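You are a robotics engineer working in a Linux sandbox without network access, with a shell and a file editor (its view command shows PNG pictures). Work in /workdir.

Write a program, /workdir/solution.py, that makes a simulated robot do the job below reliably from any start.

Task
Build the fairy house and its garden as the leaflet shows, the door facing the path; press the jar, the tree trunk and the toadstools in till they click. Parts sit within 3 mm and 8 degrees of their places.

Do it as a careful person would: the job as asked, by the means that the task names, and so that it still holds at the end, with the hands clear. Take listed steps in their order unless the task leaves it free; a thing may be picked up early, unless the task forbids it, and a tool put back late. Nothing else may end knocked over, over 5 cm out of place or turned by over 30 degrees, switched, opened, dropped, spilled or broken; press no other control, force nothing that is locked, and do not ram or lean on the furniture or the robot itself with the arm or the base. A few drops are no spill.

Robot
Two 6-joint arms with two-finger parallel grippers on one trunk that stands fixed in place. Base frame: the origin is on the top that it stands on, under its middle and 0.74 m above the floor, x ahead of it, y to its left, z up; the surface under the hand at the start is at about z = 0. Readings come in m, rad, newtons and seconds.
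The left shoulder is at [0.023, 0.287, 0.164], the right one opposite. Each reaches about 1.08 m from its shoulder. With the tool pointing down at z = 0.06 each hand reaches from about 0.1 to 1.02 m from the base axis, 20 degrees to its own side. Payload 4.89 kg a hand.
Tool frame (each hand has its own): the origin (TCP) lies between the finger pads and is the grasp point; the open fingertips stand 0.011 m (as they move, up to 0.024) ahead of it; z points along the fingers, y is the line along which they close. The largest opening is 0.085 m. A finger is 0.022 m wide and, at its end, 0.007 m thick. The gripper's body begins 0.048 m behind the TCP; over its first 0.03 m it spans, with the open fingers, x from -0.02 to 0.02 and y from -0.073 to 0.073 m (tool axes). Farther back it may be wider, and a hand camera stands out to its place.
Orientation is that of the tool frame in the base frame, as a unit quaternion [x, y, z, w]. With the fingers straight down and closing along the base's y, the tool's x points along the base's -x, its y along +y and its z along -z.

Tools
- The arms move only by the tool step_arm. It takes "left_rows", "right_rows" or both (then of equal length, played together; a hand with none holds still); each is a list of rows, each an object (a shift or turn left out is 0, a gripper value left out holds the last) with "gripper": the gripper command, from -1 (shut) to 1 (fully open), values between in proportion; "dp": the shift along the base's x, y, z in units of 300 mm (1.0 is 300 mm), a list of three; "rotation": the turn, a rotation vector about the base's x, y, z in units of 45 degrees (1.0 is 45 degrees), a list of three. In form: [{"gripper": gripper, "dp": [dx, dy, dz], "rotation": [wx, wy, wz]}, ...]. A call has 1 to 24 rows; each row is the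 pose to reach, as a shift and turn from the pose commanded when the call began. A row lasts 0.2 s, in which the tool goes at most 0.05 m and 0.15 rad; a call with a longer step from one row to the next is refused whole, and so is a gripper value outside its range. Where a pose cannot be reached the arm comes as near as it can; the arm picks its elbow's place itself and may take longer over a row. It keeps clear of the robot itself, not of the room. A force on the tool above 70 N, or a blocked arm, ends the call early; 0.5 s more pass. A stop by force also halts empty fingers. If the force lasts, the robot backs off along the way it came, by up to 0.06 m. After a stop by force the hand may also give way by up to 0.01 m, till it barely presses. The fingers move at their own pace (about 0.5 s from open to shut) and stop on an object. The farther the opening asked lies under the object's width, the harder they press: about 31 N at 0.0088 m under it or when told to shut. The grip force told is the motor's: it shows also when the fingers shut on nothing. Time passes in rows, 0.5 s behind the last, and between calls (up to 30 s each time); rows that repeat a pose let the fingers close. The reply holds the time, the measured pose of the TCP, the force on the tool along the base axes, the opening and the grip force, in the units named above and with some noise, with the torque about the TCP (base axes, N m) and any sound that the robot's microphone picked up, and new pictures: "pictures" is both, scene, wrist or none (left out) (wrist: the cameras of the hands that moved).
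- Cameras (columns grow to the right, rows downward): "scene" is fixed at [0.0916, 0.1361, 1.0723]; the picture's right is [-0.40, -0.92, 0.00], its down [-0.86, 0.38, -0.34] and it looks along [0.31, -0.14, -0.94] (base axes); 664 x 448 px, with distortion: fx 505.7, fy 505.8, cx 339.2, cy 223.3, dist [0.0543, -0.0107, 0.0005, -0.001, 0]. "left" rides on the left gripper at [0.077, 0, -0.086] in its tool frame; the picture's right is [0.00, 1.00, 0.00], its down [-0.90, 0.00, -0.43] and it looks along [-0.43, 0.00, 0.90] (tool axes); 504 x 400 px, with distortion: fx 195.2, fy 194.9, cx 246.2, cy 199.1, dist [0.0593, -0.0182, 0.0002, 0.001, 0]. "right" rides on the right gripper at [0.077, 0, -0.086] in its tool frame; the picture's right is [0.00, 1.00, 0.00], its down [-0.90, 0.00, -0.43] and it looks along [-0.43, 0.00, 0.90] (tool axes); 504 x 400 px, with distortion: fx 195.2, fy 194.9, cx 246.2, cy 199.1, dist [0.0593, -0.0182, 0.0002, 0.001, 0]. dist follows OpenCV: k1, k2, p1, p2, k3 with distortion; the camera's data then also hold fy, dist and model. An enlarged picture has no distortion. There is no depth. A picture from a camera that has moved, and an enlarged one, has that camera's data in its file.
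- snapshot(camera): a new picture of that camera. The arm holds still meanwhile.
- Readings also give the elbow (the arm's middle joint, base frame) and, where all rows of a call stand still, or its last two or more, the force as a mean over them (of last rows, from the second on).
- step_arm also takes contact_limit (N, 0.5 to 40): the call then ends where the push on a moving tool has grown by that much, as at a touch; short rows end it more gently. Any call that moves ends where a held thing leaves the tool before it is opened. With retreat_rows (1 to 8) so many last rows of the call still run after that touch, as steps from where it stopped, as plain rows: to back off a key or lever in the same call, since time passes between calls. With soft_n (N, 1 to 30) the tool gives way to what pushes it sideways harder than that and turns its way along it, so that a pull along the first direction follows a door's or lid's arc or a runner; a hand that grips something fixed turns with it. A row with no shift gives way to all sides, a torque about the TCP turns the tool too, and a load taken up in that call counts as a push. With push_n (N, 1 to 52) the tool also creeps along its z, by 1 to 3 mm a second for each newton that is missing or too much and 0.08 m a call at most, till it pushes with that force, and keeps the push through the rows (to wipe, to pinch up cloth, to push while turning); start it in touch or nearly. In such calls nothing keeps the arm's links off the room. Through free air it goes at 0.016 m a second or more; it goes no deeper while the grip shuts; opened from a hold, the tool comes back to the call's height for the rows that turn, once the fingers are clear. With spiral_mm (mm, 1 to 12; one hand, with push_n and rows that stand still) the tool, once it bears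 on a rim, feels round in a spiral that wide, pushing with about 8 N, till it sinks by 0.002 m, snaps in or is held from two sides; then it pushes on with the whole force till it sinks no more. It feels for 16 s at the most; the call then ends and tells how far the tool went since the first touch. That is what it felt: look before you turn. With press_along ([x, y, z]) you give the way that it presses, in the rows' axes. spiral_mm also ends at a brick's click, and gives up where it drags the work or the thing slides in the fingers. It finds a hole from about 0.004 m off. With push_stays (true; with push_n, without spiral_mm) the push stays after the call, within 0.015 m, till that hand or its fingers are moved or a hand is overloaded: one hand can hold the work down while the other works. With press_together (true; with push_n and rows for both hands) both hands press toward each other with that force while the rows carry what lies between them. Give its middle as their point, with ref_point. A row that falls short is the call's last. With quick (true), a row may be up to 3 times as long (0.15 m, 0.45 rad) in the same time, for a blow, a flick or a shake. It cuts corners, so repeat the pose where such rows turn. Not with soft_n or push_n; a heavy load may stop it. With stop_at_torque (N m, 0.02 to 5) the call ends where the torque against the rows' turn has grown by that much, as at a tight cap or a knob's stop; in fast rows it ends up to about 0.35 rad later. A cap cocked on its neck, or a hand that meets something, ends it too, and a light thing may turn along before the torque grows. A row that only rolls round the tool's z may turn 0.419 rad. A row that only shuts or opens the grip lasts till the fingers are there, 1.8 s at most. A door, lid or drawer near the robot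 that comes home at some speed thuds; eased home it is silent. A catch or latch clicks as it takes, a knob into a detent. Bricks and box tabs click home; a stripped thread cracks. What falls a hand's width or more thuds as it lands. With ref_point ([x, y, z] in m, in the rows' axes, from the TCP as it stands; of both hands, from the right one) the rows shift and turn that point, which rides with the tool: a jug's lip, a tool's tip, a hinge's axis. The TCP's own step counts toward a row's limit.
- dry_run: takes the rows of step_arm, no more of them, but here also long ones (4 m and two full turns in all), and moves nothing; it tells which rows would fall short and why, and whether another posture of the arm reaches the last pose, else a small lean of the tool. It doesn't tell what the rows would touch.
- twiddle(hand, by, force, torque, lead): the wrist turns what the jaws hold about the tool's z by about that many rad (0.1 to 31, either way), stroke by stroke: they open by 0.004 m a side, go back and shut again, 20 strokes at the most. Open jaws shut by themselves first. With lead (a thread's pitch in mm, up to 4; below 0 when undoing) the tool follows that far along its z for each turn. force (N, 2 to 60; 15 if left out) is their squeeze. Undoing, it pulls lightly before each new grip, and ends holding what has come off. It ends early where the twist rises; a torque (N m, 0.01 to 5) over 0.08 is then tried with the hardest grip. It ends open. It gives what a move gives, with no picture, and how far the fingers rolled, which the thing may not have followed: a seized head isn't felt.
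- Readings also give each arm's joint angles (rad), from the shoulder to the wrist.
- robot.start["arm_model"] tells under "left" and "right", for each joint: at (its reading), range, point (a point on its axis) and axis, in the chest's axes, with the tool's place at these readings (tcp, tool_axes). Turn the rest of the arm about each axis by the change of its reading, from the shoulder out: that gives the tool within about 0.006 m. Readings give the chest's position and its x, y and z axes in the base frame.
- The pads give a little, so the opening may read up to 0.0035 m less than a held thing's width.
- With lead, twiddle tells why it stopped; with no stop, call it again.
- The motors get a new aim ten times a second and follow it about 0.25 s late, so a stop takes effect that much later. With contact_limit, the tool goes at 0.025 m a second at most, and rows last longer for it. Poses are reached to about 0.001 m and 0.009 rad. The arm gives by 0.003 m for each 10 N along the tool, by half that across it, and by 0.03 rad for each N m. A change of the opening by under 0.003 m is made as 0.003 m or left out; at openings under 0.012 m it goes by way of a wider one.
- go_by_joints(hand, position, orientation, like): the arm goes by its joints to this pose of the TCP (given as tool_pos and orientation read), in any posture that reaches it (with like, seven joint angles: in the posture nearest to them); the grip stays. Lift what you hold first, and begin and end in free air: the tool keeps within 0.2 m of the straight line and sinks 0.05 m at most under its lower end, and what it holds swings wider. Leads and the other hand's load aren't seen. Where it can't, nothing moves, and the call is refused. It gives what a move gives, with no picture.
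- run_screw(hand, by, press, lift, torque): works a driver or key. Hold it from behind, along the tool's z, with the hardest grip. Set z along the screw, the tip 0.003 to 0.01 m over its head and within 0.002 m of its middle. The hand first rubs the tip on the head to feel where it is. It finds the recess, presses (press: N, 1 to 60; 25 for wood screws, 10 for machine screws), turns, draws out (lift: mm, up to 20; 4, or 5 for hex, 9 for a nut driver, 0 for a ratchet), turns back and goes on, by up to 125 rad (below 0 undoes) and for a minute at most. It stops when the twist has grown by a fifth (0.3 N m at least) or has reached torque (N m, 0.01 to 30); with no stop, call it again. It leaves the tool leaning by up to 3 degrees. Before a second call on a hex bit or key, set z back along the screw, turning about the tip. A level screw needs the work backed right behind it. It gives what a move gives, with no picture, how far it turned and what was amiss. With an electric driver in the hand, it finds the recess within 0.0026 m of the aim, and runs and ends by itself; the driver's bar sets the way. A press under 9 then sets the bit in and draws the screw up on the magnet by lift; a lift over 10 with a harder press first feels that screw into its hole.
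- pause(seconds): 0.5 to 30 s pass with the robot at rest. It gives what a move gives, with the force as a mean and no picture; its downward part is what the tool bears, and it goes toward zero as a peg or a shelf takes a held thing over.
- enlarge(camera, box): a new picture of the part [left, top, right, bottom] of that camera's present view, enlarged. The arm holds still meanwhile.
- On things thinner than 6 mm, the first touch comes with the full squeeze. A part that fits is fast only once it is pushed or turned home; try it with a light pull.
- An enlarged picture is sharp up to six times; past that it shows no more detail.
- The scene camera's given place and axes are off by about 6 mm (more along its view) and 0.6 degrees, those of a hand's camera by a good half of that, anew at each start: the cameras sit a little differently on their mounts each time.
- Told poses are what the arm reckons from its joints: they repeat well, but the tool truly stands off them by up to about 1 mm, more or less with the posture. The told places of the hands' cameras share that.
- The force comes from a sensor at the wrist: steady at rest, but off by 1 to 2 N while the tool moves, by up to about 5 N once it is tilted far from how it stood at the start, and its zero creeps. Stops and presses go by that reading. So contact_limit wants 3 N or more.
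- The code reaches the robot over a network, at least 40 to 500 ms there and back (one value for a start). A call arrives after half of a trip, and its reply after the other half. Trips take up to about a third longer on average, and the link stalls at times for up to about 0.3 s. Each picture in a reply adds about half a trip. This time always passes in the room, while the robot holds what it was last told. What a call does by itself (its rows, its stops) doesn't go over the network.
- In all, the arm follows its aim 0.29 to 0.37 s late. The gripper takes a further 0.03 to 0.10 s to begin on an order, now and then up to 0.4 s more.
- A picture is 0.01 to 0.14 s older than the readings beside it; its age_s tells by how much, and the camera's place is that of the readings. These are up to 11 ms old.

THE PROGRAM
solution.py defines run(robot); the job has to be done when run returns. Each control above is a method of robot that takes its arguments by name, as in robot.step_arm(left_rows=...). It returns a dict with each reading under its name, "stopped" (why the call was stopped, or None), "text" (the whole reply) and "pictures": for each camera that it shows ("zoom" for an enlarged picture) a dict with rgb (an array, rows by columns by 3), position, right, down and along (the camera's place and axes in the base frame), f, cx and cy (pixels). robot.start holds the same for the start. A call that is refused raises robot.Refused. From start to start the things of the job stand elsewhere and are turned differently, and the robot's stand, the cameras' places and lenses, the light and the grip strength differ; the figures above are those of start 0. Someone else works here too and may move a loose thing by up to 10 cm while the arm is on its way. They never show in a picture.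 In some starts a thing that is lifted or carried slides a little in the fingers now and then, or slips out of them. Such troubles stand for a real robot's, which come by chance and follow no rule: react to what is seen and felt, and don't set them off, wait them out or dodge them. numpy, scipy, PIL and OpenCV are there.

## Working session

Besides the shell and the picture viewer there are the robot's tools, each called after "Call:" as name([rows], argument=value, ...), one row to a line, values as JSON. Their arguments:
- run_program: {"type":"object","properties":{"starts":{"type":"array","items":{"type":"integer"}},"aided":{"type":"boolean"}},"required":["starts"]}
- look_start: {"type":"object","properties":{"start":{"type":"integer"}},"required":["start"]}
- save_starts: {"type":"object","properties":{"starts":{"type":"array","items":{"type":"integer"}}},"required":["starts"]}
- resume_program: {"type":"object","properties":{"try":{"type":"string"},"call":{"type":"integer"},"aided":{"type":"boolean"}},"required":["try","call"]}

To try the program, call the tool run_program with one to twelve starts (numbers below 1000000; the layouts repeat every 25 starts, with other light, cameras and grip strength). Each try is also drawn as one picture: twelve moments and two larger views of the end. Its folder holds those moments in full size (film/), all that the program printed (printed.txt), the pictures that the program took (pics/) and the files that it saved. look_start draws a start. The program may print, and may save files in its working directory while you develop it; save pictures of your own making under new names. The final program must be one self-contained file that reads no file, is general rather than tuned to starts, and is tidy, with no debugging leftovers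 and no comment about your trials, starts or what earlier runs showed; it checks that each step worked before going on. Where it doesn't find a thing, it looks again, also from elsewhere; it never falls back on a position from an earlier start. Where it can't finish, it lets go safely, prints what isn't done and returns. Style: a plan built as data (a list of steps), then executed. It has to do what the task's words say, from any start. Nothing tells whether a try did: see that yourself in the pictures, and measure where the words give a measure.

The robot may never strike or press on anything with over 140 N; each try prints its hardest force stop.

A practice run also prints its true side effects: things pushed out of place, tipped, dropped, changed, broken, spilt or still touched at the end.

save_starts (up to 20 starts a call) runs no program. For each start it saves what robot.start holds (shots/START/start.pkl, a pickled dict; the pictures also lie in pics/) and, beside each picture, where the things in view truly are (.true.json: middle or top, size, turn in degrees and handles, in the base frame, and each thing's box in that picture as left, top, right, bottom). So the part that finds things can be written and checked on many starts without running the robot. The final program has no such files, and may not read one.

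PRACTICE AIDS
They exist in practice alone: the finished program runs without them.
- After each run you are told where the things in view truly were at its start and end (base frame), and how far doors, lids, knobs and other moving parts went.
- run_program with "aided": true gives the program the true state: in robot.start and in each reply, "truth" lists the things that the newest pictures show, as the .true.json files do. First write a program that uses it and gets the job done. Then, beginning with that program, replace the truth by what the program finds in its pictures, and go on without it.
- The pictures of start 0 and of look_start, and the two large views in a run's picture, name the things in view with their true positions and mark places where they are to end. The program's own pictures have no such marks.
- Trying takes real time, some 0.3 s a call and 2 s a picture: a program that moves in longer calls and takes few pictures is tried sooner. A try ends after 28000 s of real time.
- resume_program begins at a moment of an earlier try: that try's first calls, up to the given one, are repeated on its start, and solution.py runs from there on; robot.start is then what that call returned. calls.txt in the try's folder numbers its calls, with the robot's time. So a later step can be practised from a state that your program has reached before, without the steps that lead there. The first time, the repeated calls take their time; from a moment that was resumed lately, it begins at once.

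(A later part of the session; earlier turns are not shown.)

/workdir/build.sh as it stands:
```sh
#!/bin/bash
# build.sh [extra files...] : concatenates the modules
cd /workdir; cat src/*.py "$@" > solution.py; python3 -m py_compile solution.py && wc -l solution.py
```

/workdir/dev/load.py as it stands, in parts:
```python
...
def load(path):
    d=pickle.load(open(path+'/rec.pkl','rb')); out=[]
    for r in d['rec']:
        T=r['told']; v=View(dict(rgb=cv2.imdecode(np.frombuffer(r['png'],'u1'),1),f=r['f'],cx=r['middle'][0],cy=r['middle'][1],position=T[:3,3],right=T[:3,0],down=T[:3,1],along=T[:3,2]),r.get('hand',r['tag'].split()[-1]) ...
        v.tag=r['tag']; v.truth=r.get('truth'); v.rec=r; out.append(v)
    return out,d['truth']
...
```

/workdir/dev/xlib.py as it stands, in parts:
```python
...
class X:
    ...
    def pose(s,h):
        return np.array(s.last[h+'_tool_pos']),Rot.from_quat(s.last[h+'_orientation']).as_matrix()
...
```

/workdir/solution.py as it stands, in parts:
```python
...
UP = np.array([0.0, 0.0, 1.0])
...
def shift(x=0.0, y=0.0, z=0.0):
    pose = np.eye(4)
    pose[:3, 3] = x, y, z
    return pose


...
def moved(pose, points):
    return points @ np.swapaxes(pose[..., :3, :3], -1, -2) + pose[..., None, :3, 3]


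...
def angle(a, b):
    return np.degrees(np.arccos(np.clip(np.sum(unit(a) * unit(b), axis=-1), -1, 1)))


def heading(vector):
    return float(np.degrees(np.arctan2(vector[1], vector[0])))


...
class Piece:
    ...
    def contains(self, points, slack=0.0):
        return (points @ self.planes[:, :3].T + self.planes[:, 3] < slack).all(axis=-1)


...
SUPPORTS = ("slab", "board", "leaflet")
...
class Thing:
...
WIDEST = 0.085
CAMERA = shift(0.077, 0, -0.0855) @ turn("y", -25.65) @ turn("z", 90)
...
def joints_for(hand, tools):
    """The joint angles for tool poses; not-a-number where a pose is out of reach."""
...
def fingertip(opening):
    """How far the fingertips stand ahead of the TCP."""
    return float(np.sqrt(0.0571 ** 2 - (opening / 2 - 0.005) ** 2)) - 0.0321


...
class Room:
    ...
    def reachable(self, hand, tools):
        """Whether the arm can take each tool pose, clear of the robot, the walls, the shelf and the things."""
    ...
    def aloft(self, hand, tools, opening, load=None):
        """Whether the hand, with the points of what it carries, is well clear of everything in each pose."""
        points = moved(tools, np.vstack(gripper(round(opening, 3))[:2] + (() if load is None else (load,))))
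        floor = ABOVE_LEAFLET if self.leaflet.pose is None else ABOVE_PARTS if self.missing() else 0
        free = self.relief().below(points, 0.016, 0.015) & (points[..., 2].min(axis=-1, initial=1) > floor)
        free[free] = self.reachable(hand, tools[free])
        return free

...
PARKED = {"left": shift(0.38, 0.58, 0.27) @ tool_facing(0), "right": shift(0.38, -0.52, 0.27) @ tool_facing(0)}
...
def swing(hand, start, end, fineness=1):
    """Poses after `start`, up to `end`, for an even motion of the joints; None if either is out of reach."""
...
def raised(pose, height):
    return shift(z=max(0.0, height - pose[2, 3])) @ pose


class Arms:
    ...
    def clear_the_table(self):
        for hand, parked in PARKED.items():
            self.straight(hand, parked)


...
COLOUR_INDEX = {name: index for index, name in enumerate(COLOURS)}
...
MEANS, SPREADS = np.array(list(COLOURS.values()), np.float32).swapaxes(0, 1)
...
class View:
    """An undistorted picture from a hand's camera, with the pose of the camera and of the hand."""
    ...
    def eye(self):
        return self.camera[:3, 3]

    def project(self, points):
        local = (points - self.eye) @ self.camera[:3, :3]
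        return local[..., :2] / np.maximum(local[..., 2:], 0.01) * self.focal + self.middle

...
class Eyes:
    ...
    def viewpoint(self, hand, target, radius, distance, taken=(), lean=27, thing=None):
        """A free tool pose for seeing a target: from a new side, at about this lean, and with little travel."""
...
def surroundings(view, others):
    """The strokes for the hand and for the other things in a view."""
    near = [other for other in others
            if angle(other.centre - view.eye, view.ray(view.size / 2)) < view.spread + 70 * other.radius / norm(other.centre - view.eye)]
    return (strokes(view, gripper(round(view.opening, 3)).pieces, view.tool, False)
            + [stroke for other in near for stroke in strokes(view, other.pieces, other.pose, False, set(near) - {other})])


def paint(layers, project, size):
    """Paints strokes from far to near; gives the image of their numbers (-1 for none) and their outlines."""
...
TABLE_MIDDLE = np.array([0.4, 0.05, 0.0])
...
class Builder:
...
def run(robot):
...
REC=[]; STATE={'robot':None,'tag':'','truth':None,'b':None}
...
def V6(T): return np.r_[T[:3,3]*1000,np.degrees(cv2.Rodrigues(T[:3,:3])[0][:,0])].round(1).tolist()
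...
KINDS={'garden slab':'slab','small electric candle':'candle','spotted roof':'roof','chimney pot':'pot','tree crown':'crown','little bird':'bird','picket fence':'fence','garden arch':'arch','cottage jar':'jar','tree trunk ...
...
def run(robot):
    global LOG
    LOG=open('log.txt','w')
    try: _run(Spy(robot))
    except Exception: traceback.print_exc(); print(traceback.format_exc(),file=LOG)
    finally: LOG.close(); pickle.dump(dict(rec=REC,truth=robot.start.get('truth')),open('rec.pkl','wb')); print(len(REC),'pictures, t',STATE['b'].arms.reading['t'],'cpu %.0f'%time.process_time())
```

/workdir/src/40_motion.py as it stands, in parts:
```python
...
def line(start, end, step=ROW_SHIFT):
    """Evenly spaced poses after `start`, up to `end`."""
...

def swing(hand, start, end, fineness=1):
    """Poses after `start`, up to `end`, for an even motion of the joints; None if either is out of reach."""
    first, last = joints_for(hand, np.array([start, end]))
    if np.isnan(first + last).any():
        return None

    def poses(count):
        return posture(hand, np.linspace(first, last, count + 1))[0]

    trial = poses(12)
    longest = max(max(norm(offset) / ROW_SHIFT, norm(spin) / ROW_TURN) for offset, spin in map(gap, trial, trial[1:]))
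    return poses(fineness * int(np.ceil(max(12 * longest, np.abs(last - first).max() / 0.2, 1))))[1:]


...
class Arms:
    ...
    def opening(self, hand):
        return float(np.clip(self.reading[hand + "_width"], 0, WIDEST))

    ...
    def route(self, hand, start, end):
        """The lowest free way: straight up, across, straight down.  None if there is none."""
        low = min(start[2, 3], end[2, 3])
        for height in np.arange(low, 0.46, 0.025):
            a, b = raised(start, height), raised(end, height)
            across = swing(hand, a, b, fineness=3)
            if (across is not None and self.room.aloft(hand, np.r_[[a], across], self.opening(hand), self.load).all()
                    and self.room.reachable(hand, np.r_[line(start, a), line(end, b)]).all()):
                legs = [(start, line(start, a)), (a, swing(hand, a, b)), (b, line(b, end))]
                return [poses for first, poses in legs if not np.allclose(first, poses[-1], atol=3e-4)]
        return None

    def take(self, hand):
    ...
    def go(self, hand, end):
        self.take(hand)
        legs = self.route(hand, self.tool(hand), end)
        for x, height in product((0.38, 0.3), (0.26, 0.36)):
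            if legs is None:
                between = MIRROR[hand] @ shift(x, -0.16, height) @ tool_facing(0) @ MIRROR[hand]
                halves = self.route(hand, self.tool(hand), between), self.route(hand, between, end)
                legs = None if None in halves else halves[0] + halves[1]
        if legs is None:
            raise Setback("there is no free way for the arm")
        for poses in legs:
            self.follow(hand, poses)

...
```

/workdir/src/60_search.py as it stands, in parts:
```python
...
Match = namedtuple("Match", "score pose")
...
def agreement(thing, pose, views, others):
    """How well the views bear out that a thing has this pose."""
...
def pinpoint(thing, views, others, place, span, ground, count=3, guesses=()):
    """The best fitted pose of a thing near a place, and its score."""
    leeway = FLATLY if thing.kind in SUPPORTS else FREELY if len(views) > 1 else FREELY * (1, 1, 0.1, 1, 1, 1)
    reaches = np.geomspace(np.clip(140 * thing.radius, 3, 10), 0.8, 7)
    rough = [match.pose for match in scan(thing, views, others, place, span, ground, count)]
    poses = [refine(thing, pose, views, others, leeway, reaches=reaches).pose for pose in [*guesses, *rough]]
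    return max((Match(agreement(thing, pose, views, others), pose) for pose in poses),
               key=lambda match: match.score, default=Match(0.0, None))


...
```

View /workdir/start0/pics/000_scene.png

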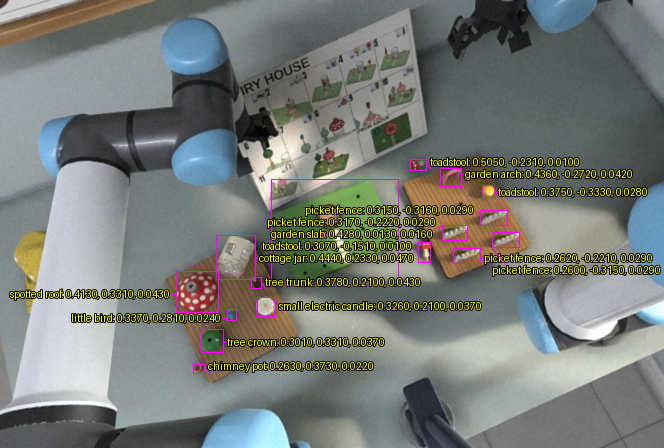

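Call:
run_program(starts=[0,1], aided=true)

```text
start 0: the program ran to its end; ended at 13 s after 5 calls; force stops 0; side effects: none; picture: runs/012_start0/film.png
truly, at the start (base frame, m): garden slab middle [0.428, 0.013, 0.016], turned -91.0 degrees; small electric candle middle [0.326, 0.21, 0.037], turned -3.0 degrees; spotted roof middle [0.413, 0.331, 0.043], turned 96.0 degrees; chimney pot middle [0.263, 0.373, 0.022], turned 119.0 degrees; tree crown middle [0.301, 0.331, 0.037], turned 96.0 degrees; little bird middle [0.337, 0.281, 0.024], turned -84.0 degrees; picket fence middle [0.262, -0.221, 0.029], turned -91.0 degrees; picket fence middle [0.26, -0.315, 0.029], turned -91.0 degrees; picket fence middle [0.317, -0.222, 0.029], turned -91.0 degrees; picket fence middle [0.315, -0.316, 0.029], turned -91.0 degrees; garden arch middle [0.436, -0.272, 0.042], turned -91.0 degrees; cottage jar middle [0.444, 0.233, 0.047], turned 136.0 degrees; tree trunk middle [0.378, 0.21, 0.043], turned 96.0 degrees; toadstool middle [0.307, -0.151, 0.01], turned 124.0 degrees; toadstool middle [0.505, -0.231, 0.01], turned -46.0 degrees; toadstool middle [0.375, -0.333, 0.028], turned 89.0 degrees
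truly, at the end (base frame, m): garden slab middle [0.428, 0.013, 0.016], turned -91.0 degrees; small electric candle middle [0.326, 0.21, 0.037], turned -3.0 degrees; spotted roof middle [0.413, 0.331, 0.043], turned 96.0 degrees; chimney pot middle [0.263, 0.373, 0.022], turned 119.0 degrees; tree crown middle [0.301, 0.331, 0.037], turned 96.0 degrees; little bird middle [0.337, 0.281, 0.024], turned -84.0 degrees; picket fence middle [0.262, -0.221, 0.029], turned -91.0 degrees; picket fence middle [0.26, -0.315, 0.029], turned -91.0 degrees; picket fence middle [0.317, -0.222, 0.029], turned -91.0 degrees; picket fence middle [0.315, -0.316, 0.029], turned -91.0 degrees; garden arch middle [0.436, -0.272, 0.042], turned -91.0 degrees; cottage jar middle [0.444, 0.233, 0.047], turned 136.0 degrees; tree trunk middle [0.378, 0.21, 0.043], turned 96.0 degrees; toadstool middle [0.307, -0.151, 0.01], turned 124.0 degrees; toadstool middle [0.505, -0.231, 0.01], turned -46.0 degrees; toadstool middle [0.375, -0.333, 0.028], turned 89.0 degrees
Stopped: there is no free way for the arm. Not done: candle, jar, yellow toadstool, front red toadstool, back red toadstool, tree trunk, tree crown, bird, roof, chimney pot, left side fence, left front fence, right front fence, right side fence, arch
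0 pictures, t 13.0 cpu 4

start 1: the program ran to its end; ended at 13 s after 5 calls; force stops 0; side effects: none; picture: runs/012_start1/film.png
truly, at the start (base frame, m): garden slab middle [0.297, 0.136, 0.016], turned -5.0 degrees; small electric candle middle [0.193, 0.345, 0.037], turned 86.0 degrees; spotted roof middle [0.338, 0.441, 0.043], turned 86.0 degrees; chimney pot middle [0.177, 0.401, 0.022], turned 86.0 degrees; tree crown middle [0.227, 0.461, 0.037], turned 86.0 degrees; little bird middle [0.254, 0.405, 0.024], turned -94.0 degrees; picket fence middle [0.175, -0.068, 0.029], turned -90.0 degrees; picket fence middle [0.175, -0.162, 0.029], turned -90.0 degrees; picket fence middle [0.23, -0.068, 0.029], turned -90.0 degrees; picket fence middle [0.23, -0.162, 0.029], turned -90.0 degrees; garden arch middle [0.35, -0.115, 0.042], turned -90.0 degrees; cottage jar middle [0.344, 0.348, 0.057], turned -59.0 degrees; tree trunk middle [0.282, 0.328, 0.043], turned 86.0 degrees; toadstool middle [0.459, -0.111, 0.01], turned 15.0 degrees; toadstool middle [0.29, -0.115, 0.028], turned 90.0 degrees; toadstool middle [0.267, -0.281, 0.01], turned -44.0 degrees
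truly, at the end (base frame, m): garden slab middle [0.297, 0.136, 0.016], turned -5.0 degrees; spotted roof middle [0.338, 0.441, 0.043], turned 86.0 degrees; picket fence middle [0.175, -0.068, 0.029], turned -90.0 degrees; picket fence middle [0.175, -0.162, 0.029], turned -90.0 degrees; picket fence middle [0.23, -0.068, 0.029], turned -90.0 degrees; picket fence middle [0.23, -0.162, 0.029], turned -90.0 degrees; garden arch middle [0.35, -0.115, 0.042], turned -90.0 degrees; cottage jar middle [0.344, 0.348, 0.057], turned -59.0 degrees; tree trunk middle [0.282, 0.328, 0.043], turned 86.0 degrees; toadstool middle [0.459, -0.111, 0.01], turned 15.0 degrees; toadstool middle [0.29, -0.115, 0.028], turned 90.0 degrees; toadstool middle [0.267, -0.281, 0.01], turned -44.0 degrees; yellow t-shirt middle [0.483, 0.719, 0.032], its own corners (two of the hem, then the upper outer ends) [[0.404, 0.715, 0.001], [0.476, 0.723, 0.001], [0.532, 0.621, 0.001], [0.428, 0.796, 0.001]], the middle of its top edge [0.567, 0.696, 0.005], 21% lying open; house board middle [0.273, 0.399, 0.009], turned -94.0 degrees
Stopped: there is no free way for the arm. Not done: candle, jar, yellow toadstool, front red toadstool, back red toadstool, tree trunk, tree crown, bird, roof, chimney pot, left side fence, left front fence, right front fence, right side fence, arch
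0 pictures, t 13.4 cpu 4
```

```bash
cd /workdir; cat runs/012_start0/log.txt; cat dev/fake.py; cat dev/f1.py; cat runs/012_start0/calls.txt | cut -c1-200
```

```text
   5.8   ! find_slab there is no free way for the arm
   5.8   ! map_the_table there is no free way for the arm
   5.8   ! find_slab there is no free way for the arm
   5.8   ! map_the_table there is no free way for the arm
   5.8   ! find_slab there is no free way for the arm
   5.8   ! map_the_table there is no free way for the arm
# kinematic stand-in for the robot: checks planning only
import pickle,json,glob,numpy as np
from scipy.spatial.transform import Rotation as Rot
def layout_truth(s):
    T={}
    for f in glob.glob(f'/workdir/shots/{s}/pics/*.true.json'):
        for t in json.load(open(f))['things']: T[(t['name'],tuple(t['centre']))]=t
    return list(T.values())
class Fake:
    class Refused(Exception): pass
    def __init__(s,n):
        s.start=pickle.load(open(f'/workdir/shots/{n}/start.pkl','rb')); s.start['truth']=layout_truth(n); s.r=dict(s.start); s.calls=0
    def step_arm(s,**k):
        s.r=dict(s.r); s.calls+=1
        for h in('left','right'):
            rows=k.get(h+'_rows')
            if not rows: continue
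            assert len(rows)<=24
            p=np.zeros(3);R=Rot.identity()
            for r in rows:
                p1=np.array(r.get('dp',[0,0,0]))*0.3;R1=Rot.from_rotvec(np.array(r.get('rotation',[0,0,0]))*np.pi/4)
                assert np.linalg.norm(p1-p)<0.0501 and (R1*R.inv()).magnitude()<0.1501,(np.linalg.norm(p1-p),(R1*R.inv()).magnitude())
                p,R=p1,R1
                if 'gripper' in r: s.r[h+'_width']=(r['gripper']+1)*0.0425
            s.r[h+'_tool_pos']=list(np.array(s.r[h+'_tool_pos'])+p); s.r[h+'_orientation']=list((R*Rot.from_quat(s.r[h+'_orientation'])).as_quat()); s.r['t']+=0.2*len(rows)+0.7
        return s.r
    def enlarge(s,camera,box):
        from solution import CAMERA,shift
        T=shift(*s.r[camera+'_tool_pos']); T[:3,:3]=Rot.from_quat(s.r[camera+'_orientation']).as_matrix(); C=T@CAMERA
        return {'pictures':{'zoom':dict(rgb=np.zeros((400,504,3),'u1'),f=500,cx=252,cy=200,position=C[:3,3],right=C[:3,0],down=C[:3,1],along=C[:3,2])}}
import time,solution,fake,sys
for s in map(int,sys.argv[1:]):
    t=time.time(); r=fake.Fake(s); solution.REC.clear(); solution.run(r); print(s,r.calls,round(time.time()-t,1),[x['tag'] for x in solution.REC if x['tag'].startswith('close') and (x['tag'].endswith('right')!=any(k in x['tag'] for k in('fence','arch','toad')))])
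1 3.4 s step_arm
2 5.8 s step_arm
3 10.6 s step_arm
4 11.8 s step_arm
5 13.0 s step_arm
```

```bash
cd /workdir; cat > dev/fake.py <<'EOF'
# kinematic stand-in for the robot with a flat-colour renderer: checks the program's logic only
import pickle,numpy as np,cv2,sys
sys.path.insert(0,'/workdir')
import solution as S
from solution import *
NAMES={v:k for k,v in KINDS.items()}; NAMES['yellow toadstool']='toadstool'
def rgb_of(c):
    if c=='hand': return np.array([25,25,28.])
    r,b,l=MEANS[COLOUR_INDEX[c]]; g=l+4.85-(r+b)/3
    return np.clip(np.exp([g+r,g,g+b])-8,0,255)
def world(n):
    for s,sup,out,m in pickle.load(open('/workdir/dev/fits.pkl','rb')):
        if s==n: return [Thing(k,k,p) for k,p in sup]+[Thing(k,k,p) for i,sc,k,p,tp,dt in out if p is not None]
class Fake:
    class Refused(Exception): pass
    def __init__(s,n):
        s.start=pickle.load(open(f'/workdir/shots/{n}/start.pkl','rb')); s.r=dict(s.start); s.calls=0; s.things=world(n); s.held=None
        s.rng=np.random.default_rng(0); s.jar=[t for t in s.things if t.kind=='jar'][0]
        S.stonework=lambda pose,views: pose[:3,2]@s.jar.pose[:3,2]
        S.door_turn=lambda pose,views: heading((inv(pose)@s.jar.pose)[:3,0])
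    def tool(s,h):
        T=shift(*s.r[h+'_tool_pos']); T[:3,:3]=Rotation.from_quat(s.r[h+'_orientation']).as_matrix(); return T
    def step_arm(s,**k):
        s.r=dict(s.r); s.calls+=1; s.r['stopped']=None; s.r['text']=''
        for h in('left','right'):
            rows=k.get(h+'_rows')
            if not rows: continue
            assert len(rows)<=24
            p=np.zeros(3);R=Rotation.identity(); g=None
            for r in rows:
                p1=np.array(r.get('dp',[0,0,0]))*0.3;R1=Rotation.from_rotvec(np.array(r.get('rotation',[0,0,0]))*np.pi/4)
                assert np.linalg.norm(p1-p)<0.0501 and (R1*R.inv()).magnitude()<0.1501,(np.linalg.norm(p1-p),(R1*R.inv()).magnitude())
                p,R=p1,R1
                if 'gripper' in r: g=(r['gripper']+1)*0.0425
            s.r[h+'_tool_pos']=list(np.array(s.r[h+'_tool_pos'])+p); s.r[h+'_orientation']=list((R*Rotation.from_quat(s.r[h+'_orientation'])).as_quat()); s.r['t']+=0.2*len(rows)+0.7
            T=s.tool(h)
            if s.held and s.held[0]==h: s.held[1].pose=T@s.held[2]
            if g is not None:
                old=s.r[h+'_width']; s.r[h+'_width']=g
                if g>old: s.held=None
                else:
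                    tip=fingertip(old); P=np.stack(np.meshgrid(np.arange(-.011,.0111,.002),np.arange(-old/2,old/2,.0003),np.arange(tip-.035,tip,.002)),-1).reshape(-1,3)
                    for t in s.things:
                        if t.kind in SUPPORTS or norm(t.centre-T[:3,3])>0.08: continue
                        L=moved(inv(t.pose)@T,P); m=np.any([pc.contains(L) for pc in t.pieces if pc.faces is None],axis=0)
                        if m.any() and np.ptp(P[m,1])>g:
                            t.pose=T@shift(y=-(P[m,1].max()+P[m,1].min())/2)@inv(T)@t.pose; s.r[h+'_width']=np.ptp(P[m,1]); s.held=(h,t,inv(T)@t.pose); break
            if 'push_n' in k and k['push_n']>20: s.r['text']='heard: snap'
        return s.r
    def enlarge(s,camera,box):
        s.r['t']+=0.5
        T=s.tool(camera); C=T@CAMERA; L=s.start['pictures'][camera]; k=504/(box[2]-box[0])
        pic=dict(rgb=np.full((400,504,3),128,'u1'),f=L['f']*k,cx=(L['cx']-box[0])*k,cy=(L['cy']-box[1])*k,position=C[:3,3],right=C[:3,0],down=C[:3,1],along=C[:3,2])
        v=View(pic,camera,np.eye(4),T,min(s.r[camera+'_width'],WIDEST))
        layers,im,_=paint(surroundings(v,s.things),lambda p:(v.project(p)+0.5)*2-0.5,v.size*2)
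        pal=np.array([rgb_of(l.piece.colour) for l in layers]+[rgb_of('table')],np.float32)
        pic['rgb']=np.clip(cv2.resize(pal[im],(504,400),interpolation=cv2.INTER_AREA)+s.rng.normal(0,2,(400,504,3)),0,255).astype('u1')
        truth=[dict(name=NAMES[t.kind],centre=t.centre,tilt=round(angle(t.pose[:3,2],UP)),yaw=round(heading(t.pose[:3,0]))) for t in s.things if t.kind in NAMES]
        return {'pictures':{'zoom':pic},'truth':truth}
if __name__=='__main__':
    import os,time
    for n in map(int,sys.argv[1:]):
        os.makedirs(f'/workdir/dev/fk/{n}',exist_ok=True); os.chdir(f'/workdir/dev/fk/{n}'); S.REC.clear(); r=Fake(n); print('== start',n,len(r.things)); S.run(r); print('calls',r.calls)
EOF
cat > dev/t1.py <<'EOF'
from fake import *
r=Fake(0); b=Builder(r); b.arms.clear_the_table()
A=b.arms
for h in PARKED:
    tool,c=b.finder.eyes.viewpoint(h,TABLE_MIDDLE,0.34,0.42,lean=14); print(h,V6(tool),c,joints_for(h,np.array([tool,A.tool(h)])).round(2))
    for height in np.arange(0.27,0.46,0.025):
        a,bb=raised(A.tool(h),height),raised(tool,height); ac=swing(h,a,bb,3)
        print(round(height,3),None if ac is None else (b.room.aloft(h,np.r_[[a],ac],WIDEST)*1,b.room.reachable(h,np.r_[[a],ac])*1))
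EOF
cd dev; python3 t1.py
```

```text
left [325.4, 25.0, 322.0, 115.7, 137.9, 0.0] 1.9595388288373465 [[ 0.69 -0.08  1.71  1.63  1.57 -0.7 ]
 [-0.85 -0.38  2.07  1.69  1.57 -0.85]]
0.27 (array([0, 0, 0, 0, 0, 0, 0, 0, 0, 0, 0, 0, 0, 0, 0, 0, 0, 0, 0, 0, 0, 0,
       0, 0, 0, 0, 0, 0, 0, 0, 0, 0, 0, 0, 0, 0, 0, 0, 0, 0, 0, 0, 0, 0,
       0, 1, 1, 1, 1, 1, 1, 1, 1, 1, 1]), array([1, 1, 1, 1, 1, 1, 1, 1, 1, 1, 1, 0, 0, 0, 0, 0, 0, 0, 0, 0, 0, 0,
       0, 0, 0, 0, 0, 0, 0, 0, 0, 0, 0, 0, 0, 0, 0, 0, 0, 0, 0, 0, 0, 0,
       0, 1, 1, 1, 1, 1, 1, 1, 1, 1, 1]))
0.295 (array([1, 1, 1, 1, 1, 1, 0, 0, 0, 0, 0, 0, 0, 0, 0, 0, 0, 0, 0, 0, 0, 0,
       0, 0, 0, 0, 0, 0, 0, 0, 0, 0, 0, 0, 0, 0, 0, 0, 0, 0, 0, 0, 0, 0,
       0, 1, 1, 1, 1, 1, 1, 1, 1, 1, 1]), array([1, 1, 1, 1, 1, 1, 0, 0, 0, 0, 0, 0, 0, 0, 0, 0, 0, 0, 0, 0, 0, 0,
       0, 0, 0, 0, 0, 0, 0, 0, 0, 0, 0, 0, 0, 0, 0, 0, 0, 0, 0, 0, 0, 0,
       0, 1, 1, 1, 1, 1, 1, 1, 1, 1, 1]))
0.32 (array([1, 1, 1, 1, 0, 0, 0, 0, 0, 0, 0, 0, 0, 0, 0, 0, 0, 0, 0, 0, 0, 0,
       0, 0, 0, 0, 0, 0, 0, 0, 0, 0, 0, 0, 0, 0, 0, 0, 0, 0, 0, 0, 0, 0,
       0, 1, 1, 1, 1, 1, 1, 1, 1, 1, 1]), array([1, 1, 1, 1, 0, 0, 0, 0, 0, 0, 0, 0, 0, 0, 0, 0, 0, 0, 0, 0, 0, 0,
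       0, 0, 0, 0, 0, 0, 0, 0, 0, 0, 0, 0, 0, 0, 0, 0, 0, 0, 0, 0, 0, 0,
       0, 1, 1, 1, 1, 1, 1, 1, 1, 1, 1]))
0.345 (array([1, 1, 1, 1, 0, 0, 0, 0, 0, 0, 0, 0, 0, 0, 0, 0, 0, 0, 0, 0, 0, 0,
       0, 0, 0, 0, 0, 0, 0, 0, 0, 0, 0, 0, 0, 0, 0, 0, 0, 0, 0, 0, 0, 0,
       0, 1, 1, 1, 1, 1, 1, 1, 1, 1, 1]), array([1, 1, 1, 1, 0, 0, 0, 0, 0, 0, 0, 0, 0, 0, 0, 0, 0, 0, 0, 0, 0, 0,
       0, 0, 0, 0, 0, 0, 0, 0, 0, 0, 0, 0, 0, 0, 0, 0, 0, 0, 0, 0, 0, 0,
       0, 1, 1, 1, 1, 1, 1, 1, 1, 1, 1]))
0.37 (array([1, 1, 1, 1, 0, 0, 0, 0, 0, 0, 0, 0, 0, 0, 0, 0, 0, 0, 0, 0, 0, 0,
       0, 0, 0, 0, 0, 0, 0, 0, 0, 0, 0, 0, 0, 0, 0, 0, 0, 0, 0, 0, 0, 0,
       0, 1, 1, 1, 1, 1, 1, 1, 1, 1, 1]), array([1, 1, 1, 1, 0, 0, 0, 0, 0, 0, 0, 0, 0, 0, 0, 0, 0, 0, 0, 0, 0, 0,
       0, 0, 0, 0, 0, 0, 0, 0, 0, 0, 0, 0, 0, 0, 0, 0, 0, 0, 0, 0, 0, 0,
       0, 1, 1, 1, 1, 1, 1, 1, 1, 1, 1]))
0.395 (array([1, 1, 1, 1, 0, 0, 0, 0, 0, 0, 0, 0, 0, 0, 0, 0, 0, 0, 0, 0, 0, 0,
       0, 0, 0, 0, 0, 0, 0, 0, 0, 0, 0, 0, 0, 0, 0, 0, 0, 0, 0, 0, 0, 0,
       0, 1, 1, 1, 1, 1, 1, 1, 1, 1, 1]), array([1, 1, 1, 1, 0, 0, 0, 0, 0, 0, 0, 0, 0, 0, 0, 0, 0, 0, 0, 0, 0, 0,
       0, 0, 0, 0, 0, 0, 0, 0, 0, 0, 0, 0, 0, 0, 0, 0, 0, 0, 0, 0, 0, 0,
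       0, 1, 1, 1, 1, 1, 1, 1, 1, 1, 1]))
0.42 (array([1, 1, 1, 1, 0, 0, 0, 0, 0, 0, 0, 0, 0, 0, 0, 0, 0, 0, 0, 0, 0, 0,
       0, 0, 0, 0, 0, 0, 0, 0, 0, 0, 0, 0, 0, 0, 0, 0, 0, 0, 0, 0, 0, 0,
       0, 1, 1, 1, 1, 1, 1, 1, 1, 1, 1]), array([1, 1, 1, 1, 0, 0, 0, 0, 0, 0, 0, 0, 0, 0, 0, 0, 0, 0, 0, 0, 0, 0,
       0, 0, 0, 0, 0, 0, 0, 0, 0, 0, 0, 0, 0, 0, 0, 0, 0, 0, 0, 0, 0, 0,
       0, 1, 1, 1, 1, 1, 1, 1, 1, 1, 1]))
0.445 (array([1, 1, 1, 1, 0, 0, 0, 0, 0, 0, 0, 0, 0, 0, 0, 0, 0, 0, 0, 0, 0, 0,
       0, 0, 0, 0, 0, 0, 0, 0, 0, 0, 0, 0, 0, 0, 0, 0, 0, 0, 0, 0, 0, 0,
       0, 1, 1, 1, 1, 1, 1, 1, 1, 1, 1]), array([1, 1, 1, 1, 0, 0, 0, 0, 0, 0, 0, 0, 0, 0, 0, 0, 0, 0, 0, 0, 0, 0,
       0, 0, 0, 0, 0, 0, 0, 0, 0, 0, 0, 0, 0, 0, 0, 0, 0, 0, 0, 0, 0, 0,
       0, 1, 1, 1, 1, 1, 1, 1, 1, 1, 1]))
right [325.4, 75.0, 322.0, 115.7, -137.9, 0.0] 2.1117423259717216 [[ 0.84  0.13  1.5   1.63  1.57 -0.56]
 [-0.71 -0.45  2.11  1.66  1.57 -0.71]]
0.27 (array([0, 0, 0, 0, 0, 0, 0, 0, 0, 0, 0, 0, 0, 0, 0, 0, 0, 0, 0, 0, 0, 0,
       0, 0, 0, 0, 0, 0, 0, 0, 0, 0, 0, 0, 0, 0, 0, 0, 0, 0, 0, 0, 0, 0,
       0, 0, 0, 0, 0, 0, 0, 0, 0, 0, 1, 1, 1, 1, 1, 1, 1, 1, 1, 1]), array([1, 1, 1, 1, 1, 1, 1, 1, 0, 0, 0, 0, 0, 0, 0, 0, 0, 0, 0, 0, 0, 0,
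       0, 0, 0, 0, 0, 0, 0, 0, 0, 0, 0, 0, 0, 0, 0, 0, 0, 0, 0, 0, 0, 0,
       0, 0, 0, 0, 0, 0, 0, 0, 0, 0, 1, 1, 1, 1, 1, 1, 1, 1, 1, 1]))
0.295 (array([1, 1, 1, 1, 1, 1, 0, 0, 0, 0, 0, 0, 0, 0, 0, 0, 0, 0, 0, 0, 0, 0,
       0, 0, 0, 0, 0, 0, 0, 0, 0, 0, 0, 0, 0, 0, 0, 0, 0, 0, 0, 0, 0, 0,
       0, 0, 0, 0, 0, 0, 0, 0, 0, 0, 1, 1, 1, 1, 1, 1, 1, 1, 1, 1]), array([1, 1, 1, 1, 1, 1, 0, 0, 0, 0, 0, 0, 0, 0, 0, 0, 0, 0, 0, 0, 0, 0,
       0, 0, 0, 0, 0, 0, 0, 0, 0, 0, 0, 0, 0, 0, 0, 0, 0, 0, 0, 0, 0, 0,
       0, 0, 0, 0, 0, 0, 0, 0, 0, 0, 1, 1, 1, 1, 1, 1, 1, 1, 1, 1]))
0.32 (array([1, 1, 1, 1, 1, 0, 0, 0, 0, 0, 0, 0, 0, 0, 0, 0, 0, 0, 0, 0, 0, 0,
       0, 0, 0, 0, 0, 0, 0, 0, 0, 0, 0, 0, 0, 0, 0, 0, 0, 0, 0, 0, 0, 0,
       0, 0, 0, 0, 0, 0, 0, 0, 0, 0, 1, 1, 1, 1, 1, 1, 1, 1, 1, 1]), array([1, 1, 1, 1, 1, 0, 0, 0, 0, 0, 0, 0, 0, 0, 0, 0, 0, 0, 0, 0, 0, 0,
       0, 0, 0, 0, 0, 0, 0, 0, 0, 0, 0, 0, 0, 0, 0, 0, 0, 0, 0, 0, 0, 0,
       0, 0, 0, 0, 0, 0, 0, 0, 0, 0, 1, 1, 1, 1, 1, 1, 1, 1, 1, 1]))
0.345 (array([1, 1, 1, 1, 1, 0, 0, 0, 0, 0, 0, 0, 0, 0, 0, 0, 0, 0, 0, 0, 0, 0,
       0, 0, 0, 0, 0, 0, 0, 0, 0, 0, 0, 0, 0, 0, 0, 0, 0, 0, 0, 0, 0, 0,
       0, 0, 0, 0, 0, 0, 0, 0, 0, 0, 1, 1, 1, 1, 1, 1, 1, 1, 1, 1]), array([1, 1, 1, 1, 1, 0, 0, 0, 0, 0, 0, 0, 0, 0, 0, 0, 0, 0, 0, 0, 0, 0,
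       0, 0, 0, 0, 0, 0, 0, 0, 0, 0, 0, 0, 0, 0, 0, 0, 0, 0, 0, 0, 0, 0,
       0, 0, 0, 0, 0, 0, 0, 0, 0, 0, 1, 1, 1, 1, 1, 1, 1, 1, 1, 1]))
0.37 (array([1, 1, 1, 1, 1, 0, 0, 0, 0, 0, 0, 0, 0, 0, 0, 0, 0, 0, 0, 0, 0, 0,
       0, 0, 0, 0, 0, 0, 0, 0, 0, 0, 0, 0, 0, 0, 0, 0, 0, 0, 0, 0, 0, 0,
       0, 0, 0, 0, 0, 0, 0, 0, 0, 0, 1, 1, 1, 1, 1, 1, 1, 1, 1, 1]), array([1, 1, 1, 1, 1, 0, 0, 0, 0, 0, 0, 0, 0, 0, 0, 0, 0, 0, 0, 0, 0, 0,
       0, 0, 0, 0, 0, 0, 0, 0, 0, 0, 0, 0, 0, 0, 0, 0, 0, 0, 0, 0, 0, 0,
       0, 0, 0, 0, 0, 0, 0, 0, 0, 0, 1, 1, 1, 1, 1, 1, 1, 1, 1, 1]))
0.395 (array([1, 1, 1, 1, 1, 0, 0, 0, 0, 0, 0, 0, 0, 0, 0, 0, 0, 0, 0, 0, 0, 0,
       0, 0, 0, 0, 0, 0, 0, 0, 0, 0, 0, 0, 0, 0, 0, 0, 0, 0, 0, 0, 0, 0,
       0, 0, 0, 0, 0, 0, 0, 0, 0, 0, 1, 1, 1, 1, 1, 1, 1, 1, 1, 1]), array([1, 1, 1, 1, 1, 0, 0, 0, 0, 0, 0, 0, 0, 0, 0, 0, 0, 0, 0, 0, 0, 0,
       0, 0, 0, 0, 0, 0, 0, 0, 0, 0, 0, 0, 0, 0, 0, 0, 0, 0, 0, 0, 0, 0,
       0, 0, 0, 0, 0, 0, 0, 0, 0, 0, 1, 1, 1, 1, 1, 1, 1, 1, 1, 1]))
0.42 (array([1, 1, 1, 1, 1, 0, 0, 0, 0, 0, 0, 0, 0, 0, 0, 0, 0, 0, 0, 0, 0, 0,
       0, 0, 0, 0, 0, 0, 0, 0, 0, 0, 0, 0, 0, 0, 0, 0, 0, 0, 0, 0, 0, 0,
       0, 0, 0, 0, 0, 0, 0, 0, 0, 0, 1, 1, 1, 1, 1, 1, 1, 1, 1, 1]), array([1, 1, 1, 1, 1, 0, 0, 0, 0, 0, 0, 0, 0, 0, 0, 0, 0, 0, 0, 0, 0, 0,
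       0, 0, 0, 0, 0, 0, 0, 0, 0, 0, 0, 0, 0, 0, 0, 0, 0, 0, 0, 0, 0, 0,
       0, 0, 0, 0, 0, 0, 0, 0, 0, 0, 1, 1, 1, 1, 1, 1, 1, 1, 1, 1]))
0.445 (array([1, 1, 1, 1, 1, 0, 0, 0, 0, 0, 0, 0, 0, 0, 0, 0, 0, 0, 0, 0, 0, 0,
       0, 0, 0, 0, 0, 0, 0, 0, 0, 0, 0, 0, 0, 0, 0, 0, 0, 0, 0, 0, 0, 0,
       0, 0, 0, 0, 0, 0, 0, 0, 0, 0, 1, 1, 1, 1, 1, 1, 1, 1, 1, 1]), array([1, 1, 1, 1, 1, 0, 0, 0, 0, 0, 0, 0, 0, 0, 0, 0, 0, 0, 0, 0, 0, 0,
       0, 0, 0, 0, 0, 0, 0, 0, 0, 0, 0, 0, 0, 0, 0, 0, 0, 0, 0, 0, 0, 0,
       0, 0, 0, 0, 0, 0, 0, 0, 0, 0, 1, 1, 1, 1, 1, 1, 1, 1, 1, 1]))
```

```bash
cd /workdir; python3 - <<'EOF'
import re
p='src/40_motion.py'; s=open(p).read()
s=s.replace('''def swing(hand, start, end, fineness=1):
    """Poses after `start`, up to `end`, for an even motion of the joints; None if either is out of reach."""
    first, last = joints_for(hand, np.array([start, end]))
    if np.isnan(first + last).any():
        return None
''','''def swing(hand, start, end):
    """Poses after `start`, up to `end`, for an even motion of the joints, if both are within reach."""
    first, last = joints_for(hand, np.array([start, end]))
    if np.isnan(first + last).any():
        return line(start, end)
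''')
s=s.replace("return poses(fineness * int(","return poses(int(")
s=s.replace('''        low = min(start[2, 3], end[2, 3])
        for height in np.arange(low, 0.46, 0.025):
            a, b = raised(start, height), raised(end, height)
            across = swing(hand, a, b, fineness=3)
            if (across is not None and self.room.aloft(hand, np.r_[[a], across], self.opening(hand), self.load).all()
                    and self.room.reachable(hand, np.r_[line(start, a), line(end, b)]).all()):
                legs = [(start, line(start, a)), (a, swing(hand, a, b)), (b, line(b, end))]
                return [poses for first, poses in legs if not np.allclose(first, poses[-1], atol=3e-4)]
        return None
''','''        for height in np.arange(min(start[2, 3], end[2, 3]), 0.46, 0.025):
            a, b = raised(start, height), raised(end, height)
            if not self.room.reachable(hand, np.r_[line(start, a), line(end, b)]).all():
                continue
            for across in (line(a, b), swing(hand, a, b)):
                finely = np.concatenate([[a]] + [line(p, q, 0.014) for p, q in zip([a, *across], across)])
                if self.room.aloft(hand, finely, self.opening(hand), self.load).all():
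                    legs = [(start, line(start, a)), (a, across), (b, line(b, end))]
                    return [poses for first, poses in legs if not np.allclose(first, poses[-1], atol=3e-4)]
        return None
''')
s=s.replace("for x, height in product((0.38, 0.3), (0.26, 0.36)):","for x, height in product((0.38, 0.3), (0.26, 0.32)):")
open(p,'w').write(s)
EOF
./build.sh dev/rec.py; cd dev; export OPENBLAS_NUM_THREADS=1; (timeout 550 python3 fake.py 0 > fk0.txt 2>&1 &  timeout 550 python3 fake.py 1 > fk1.txt 2>&1; wait); cat fk0.txt fk1.txt; grep -v hunch fk/0/log.txt | cut -c1-190 | head -80
```

```text
1773 solution.py
== start 0 19
bird: the bird has slid too far for its seat; trying again
The fairy house and its garden are built.
152 pictures, t 793.9999999999992 cpu 159
calls 370
== start 1 19
The fairy house and its garden are built.
139 pictures, t 766.1000000000001 cpu 147
calls 346
  34.1 calibrate left 4 sup 1.00 [-0.1, 0.1, 0.3, 0.0, 0.0, 0.0] [429.1, 13.1, 16.0] tilt 0 dir 180 yaw -91 | err [0.0, 0.0, 0.0] true tilt 0 yaw -91
  59.4 calibrate right 4 sup 1.00 [0.0, 0.0, 0.3, 0.0, -0.0, -0.0] [429.1, 13.1, 16.0] tilt 0 dir 170 yaw -91 | err [0.0, -0.0, 0.0] true tilt 0 yaw -91
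  74.6 mapped slab [429.1, 13.1, 16.0] tilt 0 dir 170 yaw -91
  74.6 mapped leaflet [626.2, -79.3, 132.5] tilt 0 dir 100 yaw -85
  74.6 mapped left board [357.0, 279.2, 9.0] tilt 0 dir -39 yaw 96
  74.6 mapped right board [352.0, -269.6, 9.0] tilt 0 dir 4 yaw 88
  74.6 mapped candle [326.6, 210.0, 37.4] tilt 0 dir -89 yaw 3
  74.6 mapped jar [453.0, 224.5, 48.5] tilt 91 dir 136 yaw -134
  74.6 mapped yellow toadstool [375.2, -332.6, 29.5] tilt 2 dir 65 yaw -1
  74.6 mapped front red toadstool [505.5, -229.2, 10.6] tilt 76 dir 92 yaw -178
  74.6 mapped back red toadstool [307.8, -151.3, 10.8] tilt 70 dir -13 yaw 76
  74.6 mapped tree trunk [378.2, 210.1, 42.2] tilt 0 dir -155 yaw -2
  74.6 mapped tree crown [301.2, 331.7, 37.9] tilt 2 dir 23 yaw 2
  74.6 mapped bird [337.5, 281.7, 24.3] tilt 6 dir -151 yaw -85
  74.6 mapped roof [413.4, 331.8, 43.0] tilt 0 dir -149 yaw -1
  74.6 mapped chimney pot [263.4, 372.7, 23.2] tilt 1 dir 101 yaw -4
  74.6 mapped left side fence [317.3, -221.5, 29.2] tilt 0 dir -5 yaw 89
  74.6 mapped left front fence [315.4, -315.5, 29.5] tilt 0 dir -13 yaw 89
  74.6 mapped right front fence [262.9, -221.1, 28.4] tilt 0 dir 85 yaw 88
  74.6 mapped right side fence [260.9, -315.2, 28.6] tilt 0 dir 47 yaw 88
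  74.6 mapped arch [436.3, -270.9, 40.5] tilt 1 dir 119 yaw 89
  86.1 examine candle pic 22 0.97 [326.5, 209.8, 37.3] tilt 0 dir -85 yaw 0 True | err [0.0, -0.1, -0.1] true tilt 0 yaw 1
  86.1 PLAN candle #49 left cost 0.1 w 36 exact open 50/50 lean 0/0 to [459.1, 12.6, 47.3] tilt 0 dir 170 yaw -16
  93.1 track candle pic 23 sup 1.00 moved [-0.0, 0.1, 0.0] | err [-0.0, -0.0, -0.1] true tilt 0 yaw 1
  97.1   lower short 0.0
  98.0   holding 35.4
 104.5 in_hand candle pic 24 sup 1.00 foot moved [0.1, 0.1, -0.0] rot [-0.3, 0.1, -0.1] | err [-0.1, -0.0, -0.0] true tilt 0 yaw -15
 105.0 track slab pic 25 sup 1.00 moved [0.0, -0.0, -0.1] | err [0.0, -0.0, -0.1] true tilt 0 yaw -91
 108.8   lower short 0.0
 117.7 examine candle pic 27 0.79 [459.2, 12.5, 46.1] tilt 0 dir -117 yaw 90 True | err [0.0, -0.1, -0.1] true tilt 0 yaw -15
 117.7 BUILT candle [0.1, -0.1, -1.1] 0.0 cpu 63
 123.3 examine jar pic 29 0.89 [453.1, 224.3, 48.4] tilt 91 dir 136 yaw -134 False | err [-0.0, -0.1, -0.0] true tilt 91 yaw -134
 123.3 PLAN jar #75 left cost 4.3 w 58 exact open 72/72 lean 31/60 to [180.0, 88.1, 39.0] tilt 0 dir 0 yaw -60
 126.2 track jar pic 30 sup 1.00 moved [0.1, 0.0, 0.0] | err [0.0, -0.1, -0.0] true tilt 91 yaw -134
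 130.8   lower short 0.0
 131.7   holding 57.6
 140.2 in_hand jar pic 31 sup 1.00 foot moved [-0.0, -0.0, 0.0] rot [0.0, -0.1, 0.0] | err [-0.0, -0.1, -0.1] true tilt 0 yaw -60
 144.0   lower short 0.0
 155.4 examine jar pic 33 0.92 [180.1, 88.2, 38.0] tilt 0 dir 23 yaw -60 True | err [0.1, -0.0, -0.1] true tilt 0 yaw -60
 155.4 PLAN jar #96 left cost 0.2 w 58 exact open 72/72 lean 0/0 to [459.1, 12.6, 60.9] tilt 0 dir 175 yaw -91
 158.7 track jar pic 34 sup 1.00 moved [-0.1, -0.0, 0.0] | err [-0.0, -0.0, -0.1] true tilt 0 yaw -60
 163.1   lower short -0.0
 164.0   holding 57.6
 170.7 in_hand jar pic 35 sup 0.84 foot moved [0.0, 0.0, 0.0] rot [-0.0, 0.0, 0.0] | err [-0.1, -0.0, -0.1] true tilt 0 yaw -91
 171.2 track slab pic 36 sup 1.00 moved [-0.0, 0.1, -0.0] | err [0.0, 0.0, -0.1] true tilt 0 yaw -91
 175.8   lower short -0.0
 177.5    #111 {'push_n': 26, 'spiral_mm': 3} [459.1, 12.7, 95.7] [0.0, 0.0, 0.0] 0.05760000000000032  ['heard: snap']
 185.8 examine jar pic 38 0.78 [459.2, 12.6, 60.0] tilt 0 dir 77 yaw -91 True | err [0.0, -0.1, -0.1] true tilt 0 yaw -91
 185.8 BUILT jar [0.1, -0.0, -0.9] 0.0 cpu 69
 195.5 examine yellow toadstool pic 40 1.01 [375.3, -332.7, 29.5] tilt 0 dir 75 yaw 1 True | err [0.1, 0.0, -0.1] true tilt 2 yaw 1
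 195.5 PLAN yellow toadstool #123 right cost 0.2 w 26 exact open 40/40 lean 0/0 to [408.1, 71.5, 31.9] tilt 0 dir -175 yaw 59
 199.2 track yellow toadstool pic 41 sup 0.96 moved [0.0, 0.3, 0.0] | err [0.1, 0.4, -0.1] true tilt 2 yaw 1
 203.8   lower short 0.0
 204.7   holding 25.5
 212.4 in_hand yellow toadstool pic 42 sup 1.00 foot moved [1.0, -0.7, -0.1] rot [1.4, 1.7, -0.2] | err [-0.0, -0.1, -0.0] true tilt 2 yaw 59
 212.9 track slab pic 43 sup 1.00 moved [-0.1, 0.1, -0.0] | err [-0.0, 0.1, -0.1] true tilt 0 yaw -91
 217.7   lower short 0.0
 219.4    #138 {'push_n': 26, 'spiral_mm': 3} [408.4, 71.1, 56.7] [0.0, 0.0, 0.0] 0.02550000000000014  ['heard: snap']
 227.5 examine yellow toadstool pic 45 1.03 [411.1, 73.7, 31.5] tilt 23 dir -148 yaw -37 True | err [3.1, 2.0, 0.5] true tilt 0 yaw 59
 227.5 PLAN yellow toadstool #145 right cost 0.7 w 26 exact open 40/40 lean 30/8 to [408.0, 71.5, 31.9] tilt 0 dir 179 yaw -61
 230.8 track yellow toadstool pic 46 sup 0.70 moved [-0.3, -0.2, -0.0] | err [2.8, 1.8, 0.5] true tilt 0 yaw 59
 236.8   lower short -0.0
 237.7   holding 25.5
 241.8 in_hand yellow toadstool pic 47 sup 1.00 foot moved [11.0, -0.0, -3.9] rot [0.1, 22.5, -0.2] | err [-0.1, 0.0, 0.0] true tilt 23 yaw 36
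 243.8 in_hand yellow toadstool pic 48 sup 1.00 foot moved [0.0, -0.0, 0.0] rot [0.0, 0.1, -0.1] | err [-0.1, 0.0, -0.0] true tilt 0 yaw 34
 244.3 track slab pic 49 sup 0.98 moved [0.2, 0.0, -0.0] | err [0.1, 0.1, -0.1] true tilt 0 yaw -91
 248.5   lower short 0.0
 250.2    #160 {'push_n': 26, 'spiral_mm': 3} [399.7, 70.5, 54.4] [0.0, 0.0, 0.0] 0.02550000000000014  ['heard: snap']
 259.3 examine yellow toadstool pic 51 1.02 [408.4, 71.6, 30.8] tilt 0 dir -35 yaw -61 True | err [0.1, -0.0, -0.1] true tilt 0 yaw 34
 259.3 BUILT yellow toadstool [0.2, -0.0, -1.1] 0.0 cpu 77
 264.7 examine front red toadstool pic 53 0.91 [505.5, -229.4, 10.6] tilt 76 dir 92 yaw -178 True | err [-0.0, -0.1, -0.1] true tilt 76 yaw -177
 264.7 PLAN front red toadstool #171 right cost 7.2 w 26 exact open 32/40 lean 16/60 to [406.3, -44.4, 31.9] tilt 0 dir -168 yaw -166
 269.0 track front red toadstool pic 54 sup 0.99 moved [0.1, 0.0, 0.0] | err [0.0, -0.1, -0.1] true tilt 76 yaw -177
 273.2   lower short 0.0
 274.1   holding 25.8
 281.2 in_hand front red toadstool pic 55 sup 1.00 foot moved [0.1, 0.1, -0.1] rot [-0.1, 0.2, 0.1] | err [0.0, 0.0, 0.1] true tilt 0 yaw -163
 281.7 track slab pic 56 sup 1.00 moved [-0.2, -0.0, 0.0] | err [-0.0, 0.1, -0.1] true tilt 0 yaw -91
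 285.7   lower short 0.0
 287.4    #186 {'push_n': 26, 'spiral_mm': 3} [411.7, -65.7, 43.9] [0.0, 0.0, 0.0] 0.025800000000000142  ['heard: snap']
 296.3 examine front red toadstool pic 58 0.99 [406.2, -44.4, 30.7] tilt 0 dir -160 yaw 1 True | err [0.1, 0.0, -0.1] true tilt 0 yaw -163
```

```bash
cd /workdir; python3 - <<'EOF'
p='src/60_search.py'; s=open(p).read()
s=s.replace('''    return max((Match(agreement(thing, pose, views, others), pose) for pose in poses),
               key=lambda match: match.score, default=Match(0.0, None))
''','''    return max((Match(agreement(thing, pose, views, others) + 0.05 * (number < len(guesses)), pose)
                for number, pose in enumerate(poses)), key=lambda match: match.score, default=Match(0.0, None))
''').replace('''"""The best fitted pose of a thing near a place, and its score."""''','''"""The best fitted pose of a thing near a place, and its score; a guess that holds up counts a little more."""''')
open(p,'w').write(s)
EOF
./build.sh dev/rec.py; grep -v hunch dev/fk/0/log.txt | cut -c1-190 | grep -i -A12 "PLAN bird" | head -50
```

```text
1773 solution.py
 443.5 PLAN bird #289 left cost 0.1 w 16 exact open 30/30 lean 0/0 to [485.7, 98.3, 106.1] tilt 0 dir -175 yaw -91
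 446.4 track bird pic 85 sup 0.80 moved [-0.2, -0.1, 0.0] | err [-0.1, -0.1, -0.2] true tilt 6 yaw -85
 450.8   lower short 0.0
 451.7   holding 15.3
 456.0 in_hand bird pic 86 sup 1.00 foot moved [-1.6, 0.3, -0.3] rot [-1.4, -5.6, -0.6] | err [-0.2, -0.1, 0.1] true tilt 6 yaw -90
 456.5 track tree crown pic 87 sup 1.00 moved [-0.1, 0.0, 0.0] | err [0.0, -0.0, -0.1] true tilt 0 yaw -31
 463.0   lower short 0.0
 476.4 check_slab sup 1.00 [429.1, 13.1, 15.9] tilt 0 dir 98 yaw -91 | err [0.0, -0.0, -0.1] true tilt 0 yaw -91
 490.2 examine bird pic 95 0.96 [337.7, 281.6, 23.3] tilt 0 dir -153 yaw -85 True | err [0.1, -0.0, -0.1] true tilt 6 yaw -85
 490.2 PLAN bird #322 left cost 1.0 w 16 exact open 30/30 lean 8/8 to [485.7, 98.2, 106.1] tilt 0 dir 98 yaw -91
 494.9 track bird pic 96 sup 0.80 moved [-0.2, -0.1, 0.0] | err [-0.1, -0.1, -0.1] true tilt 6 yaw -85
 499.3   lower short 0.0
 500.2   holding 15.3
 504.5 in_hand bird pic 97 sup 1.00 foot moved [-1.6, 0.4, 0.0] rot [-1.6, -5.6, -0.4] | err [-0.2, -0.1, 0.1] true tilt 6 yaw -90
 505.0 track tree crown pic 98 sup 1.00 moved [0.1, 0.0, 0.0] | err [0.1, -0.0, -0.1] true tilt 0 yaw -31
 509.2   lower short 0.0
 517.1 examine bird pic 100 0.89 [486.4, 98.2, 104.8] tilt 0 dir -90 yaw -91 True | err [0.1, -0.0, -0.1] true tilt 0 yaw -91
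 517.1 BUILT bird [0.7, -0.0, -1.3] 0.2 cpu 114
 522.5 examine roof pic 102 1.00 [413.4, 331.8, 43.1] tilt 0 dir -144 yaw 1 True | err [0.0, -0.1, 0.0] true tilt 0 yaw 1
 522.5 PLAN roof #345 left cost 0.2 w 21 exact open 35/35 lean 0/0 to [459.1, 12.7, 116.9] tilt 0 dir 98 yaw -31
 525.6 track roof pic 103 sup 1.00 moved [0.0, 0.0, -0.0] | err [0.0, -0.0, 0.0] true tilt 0 yaw 1
 529.6   lower short 0.0
```

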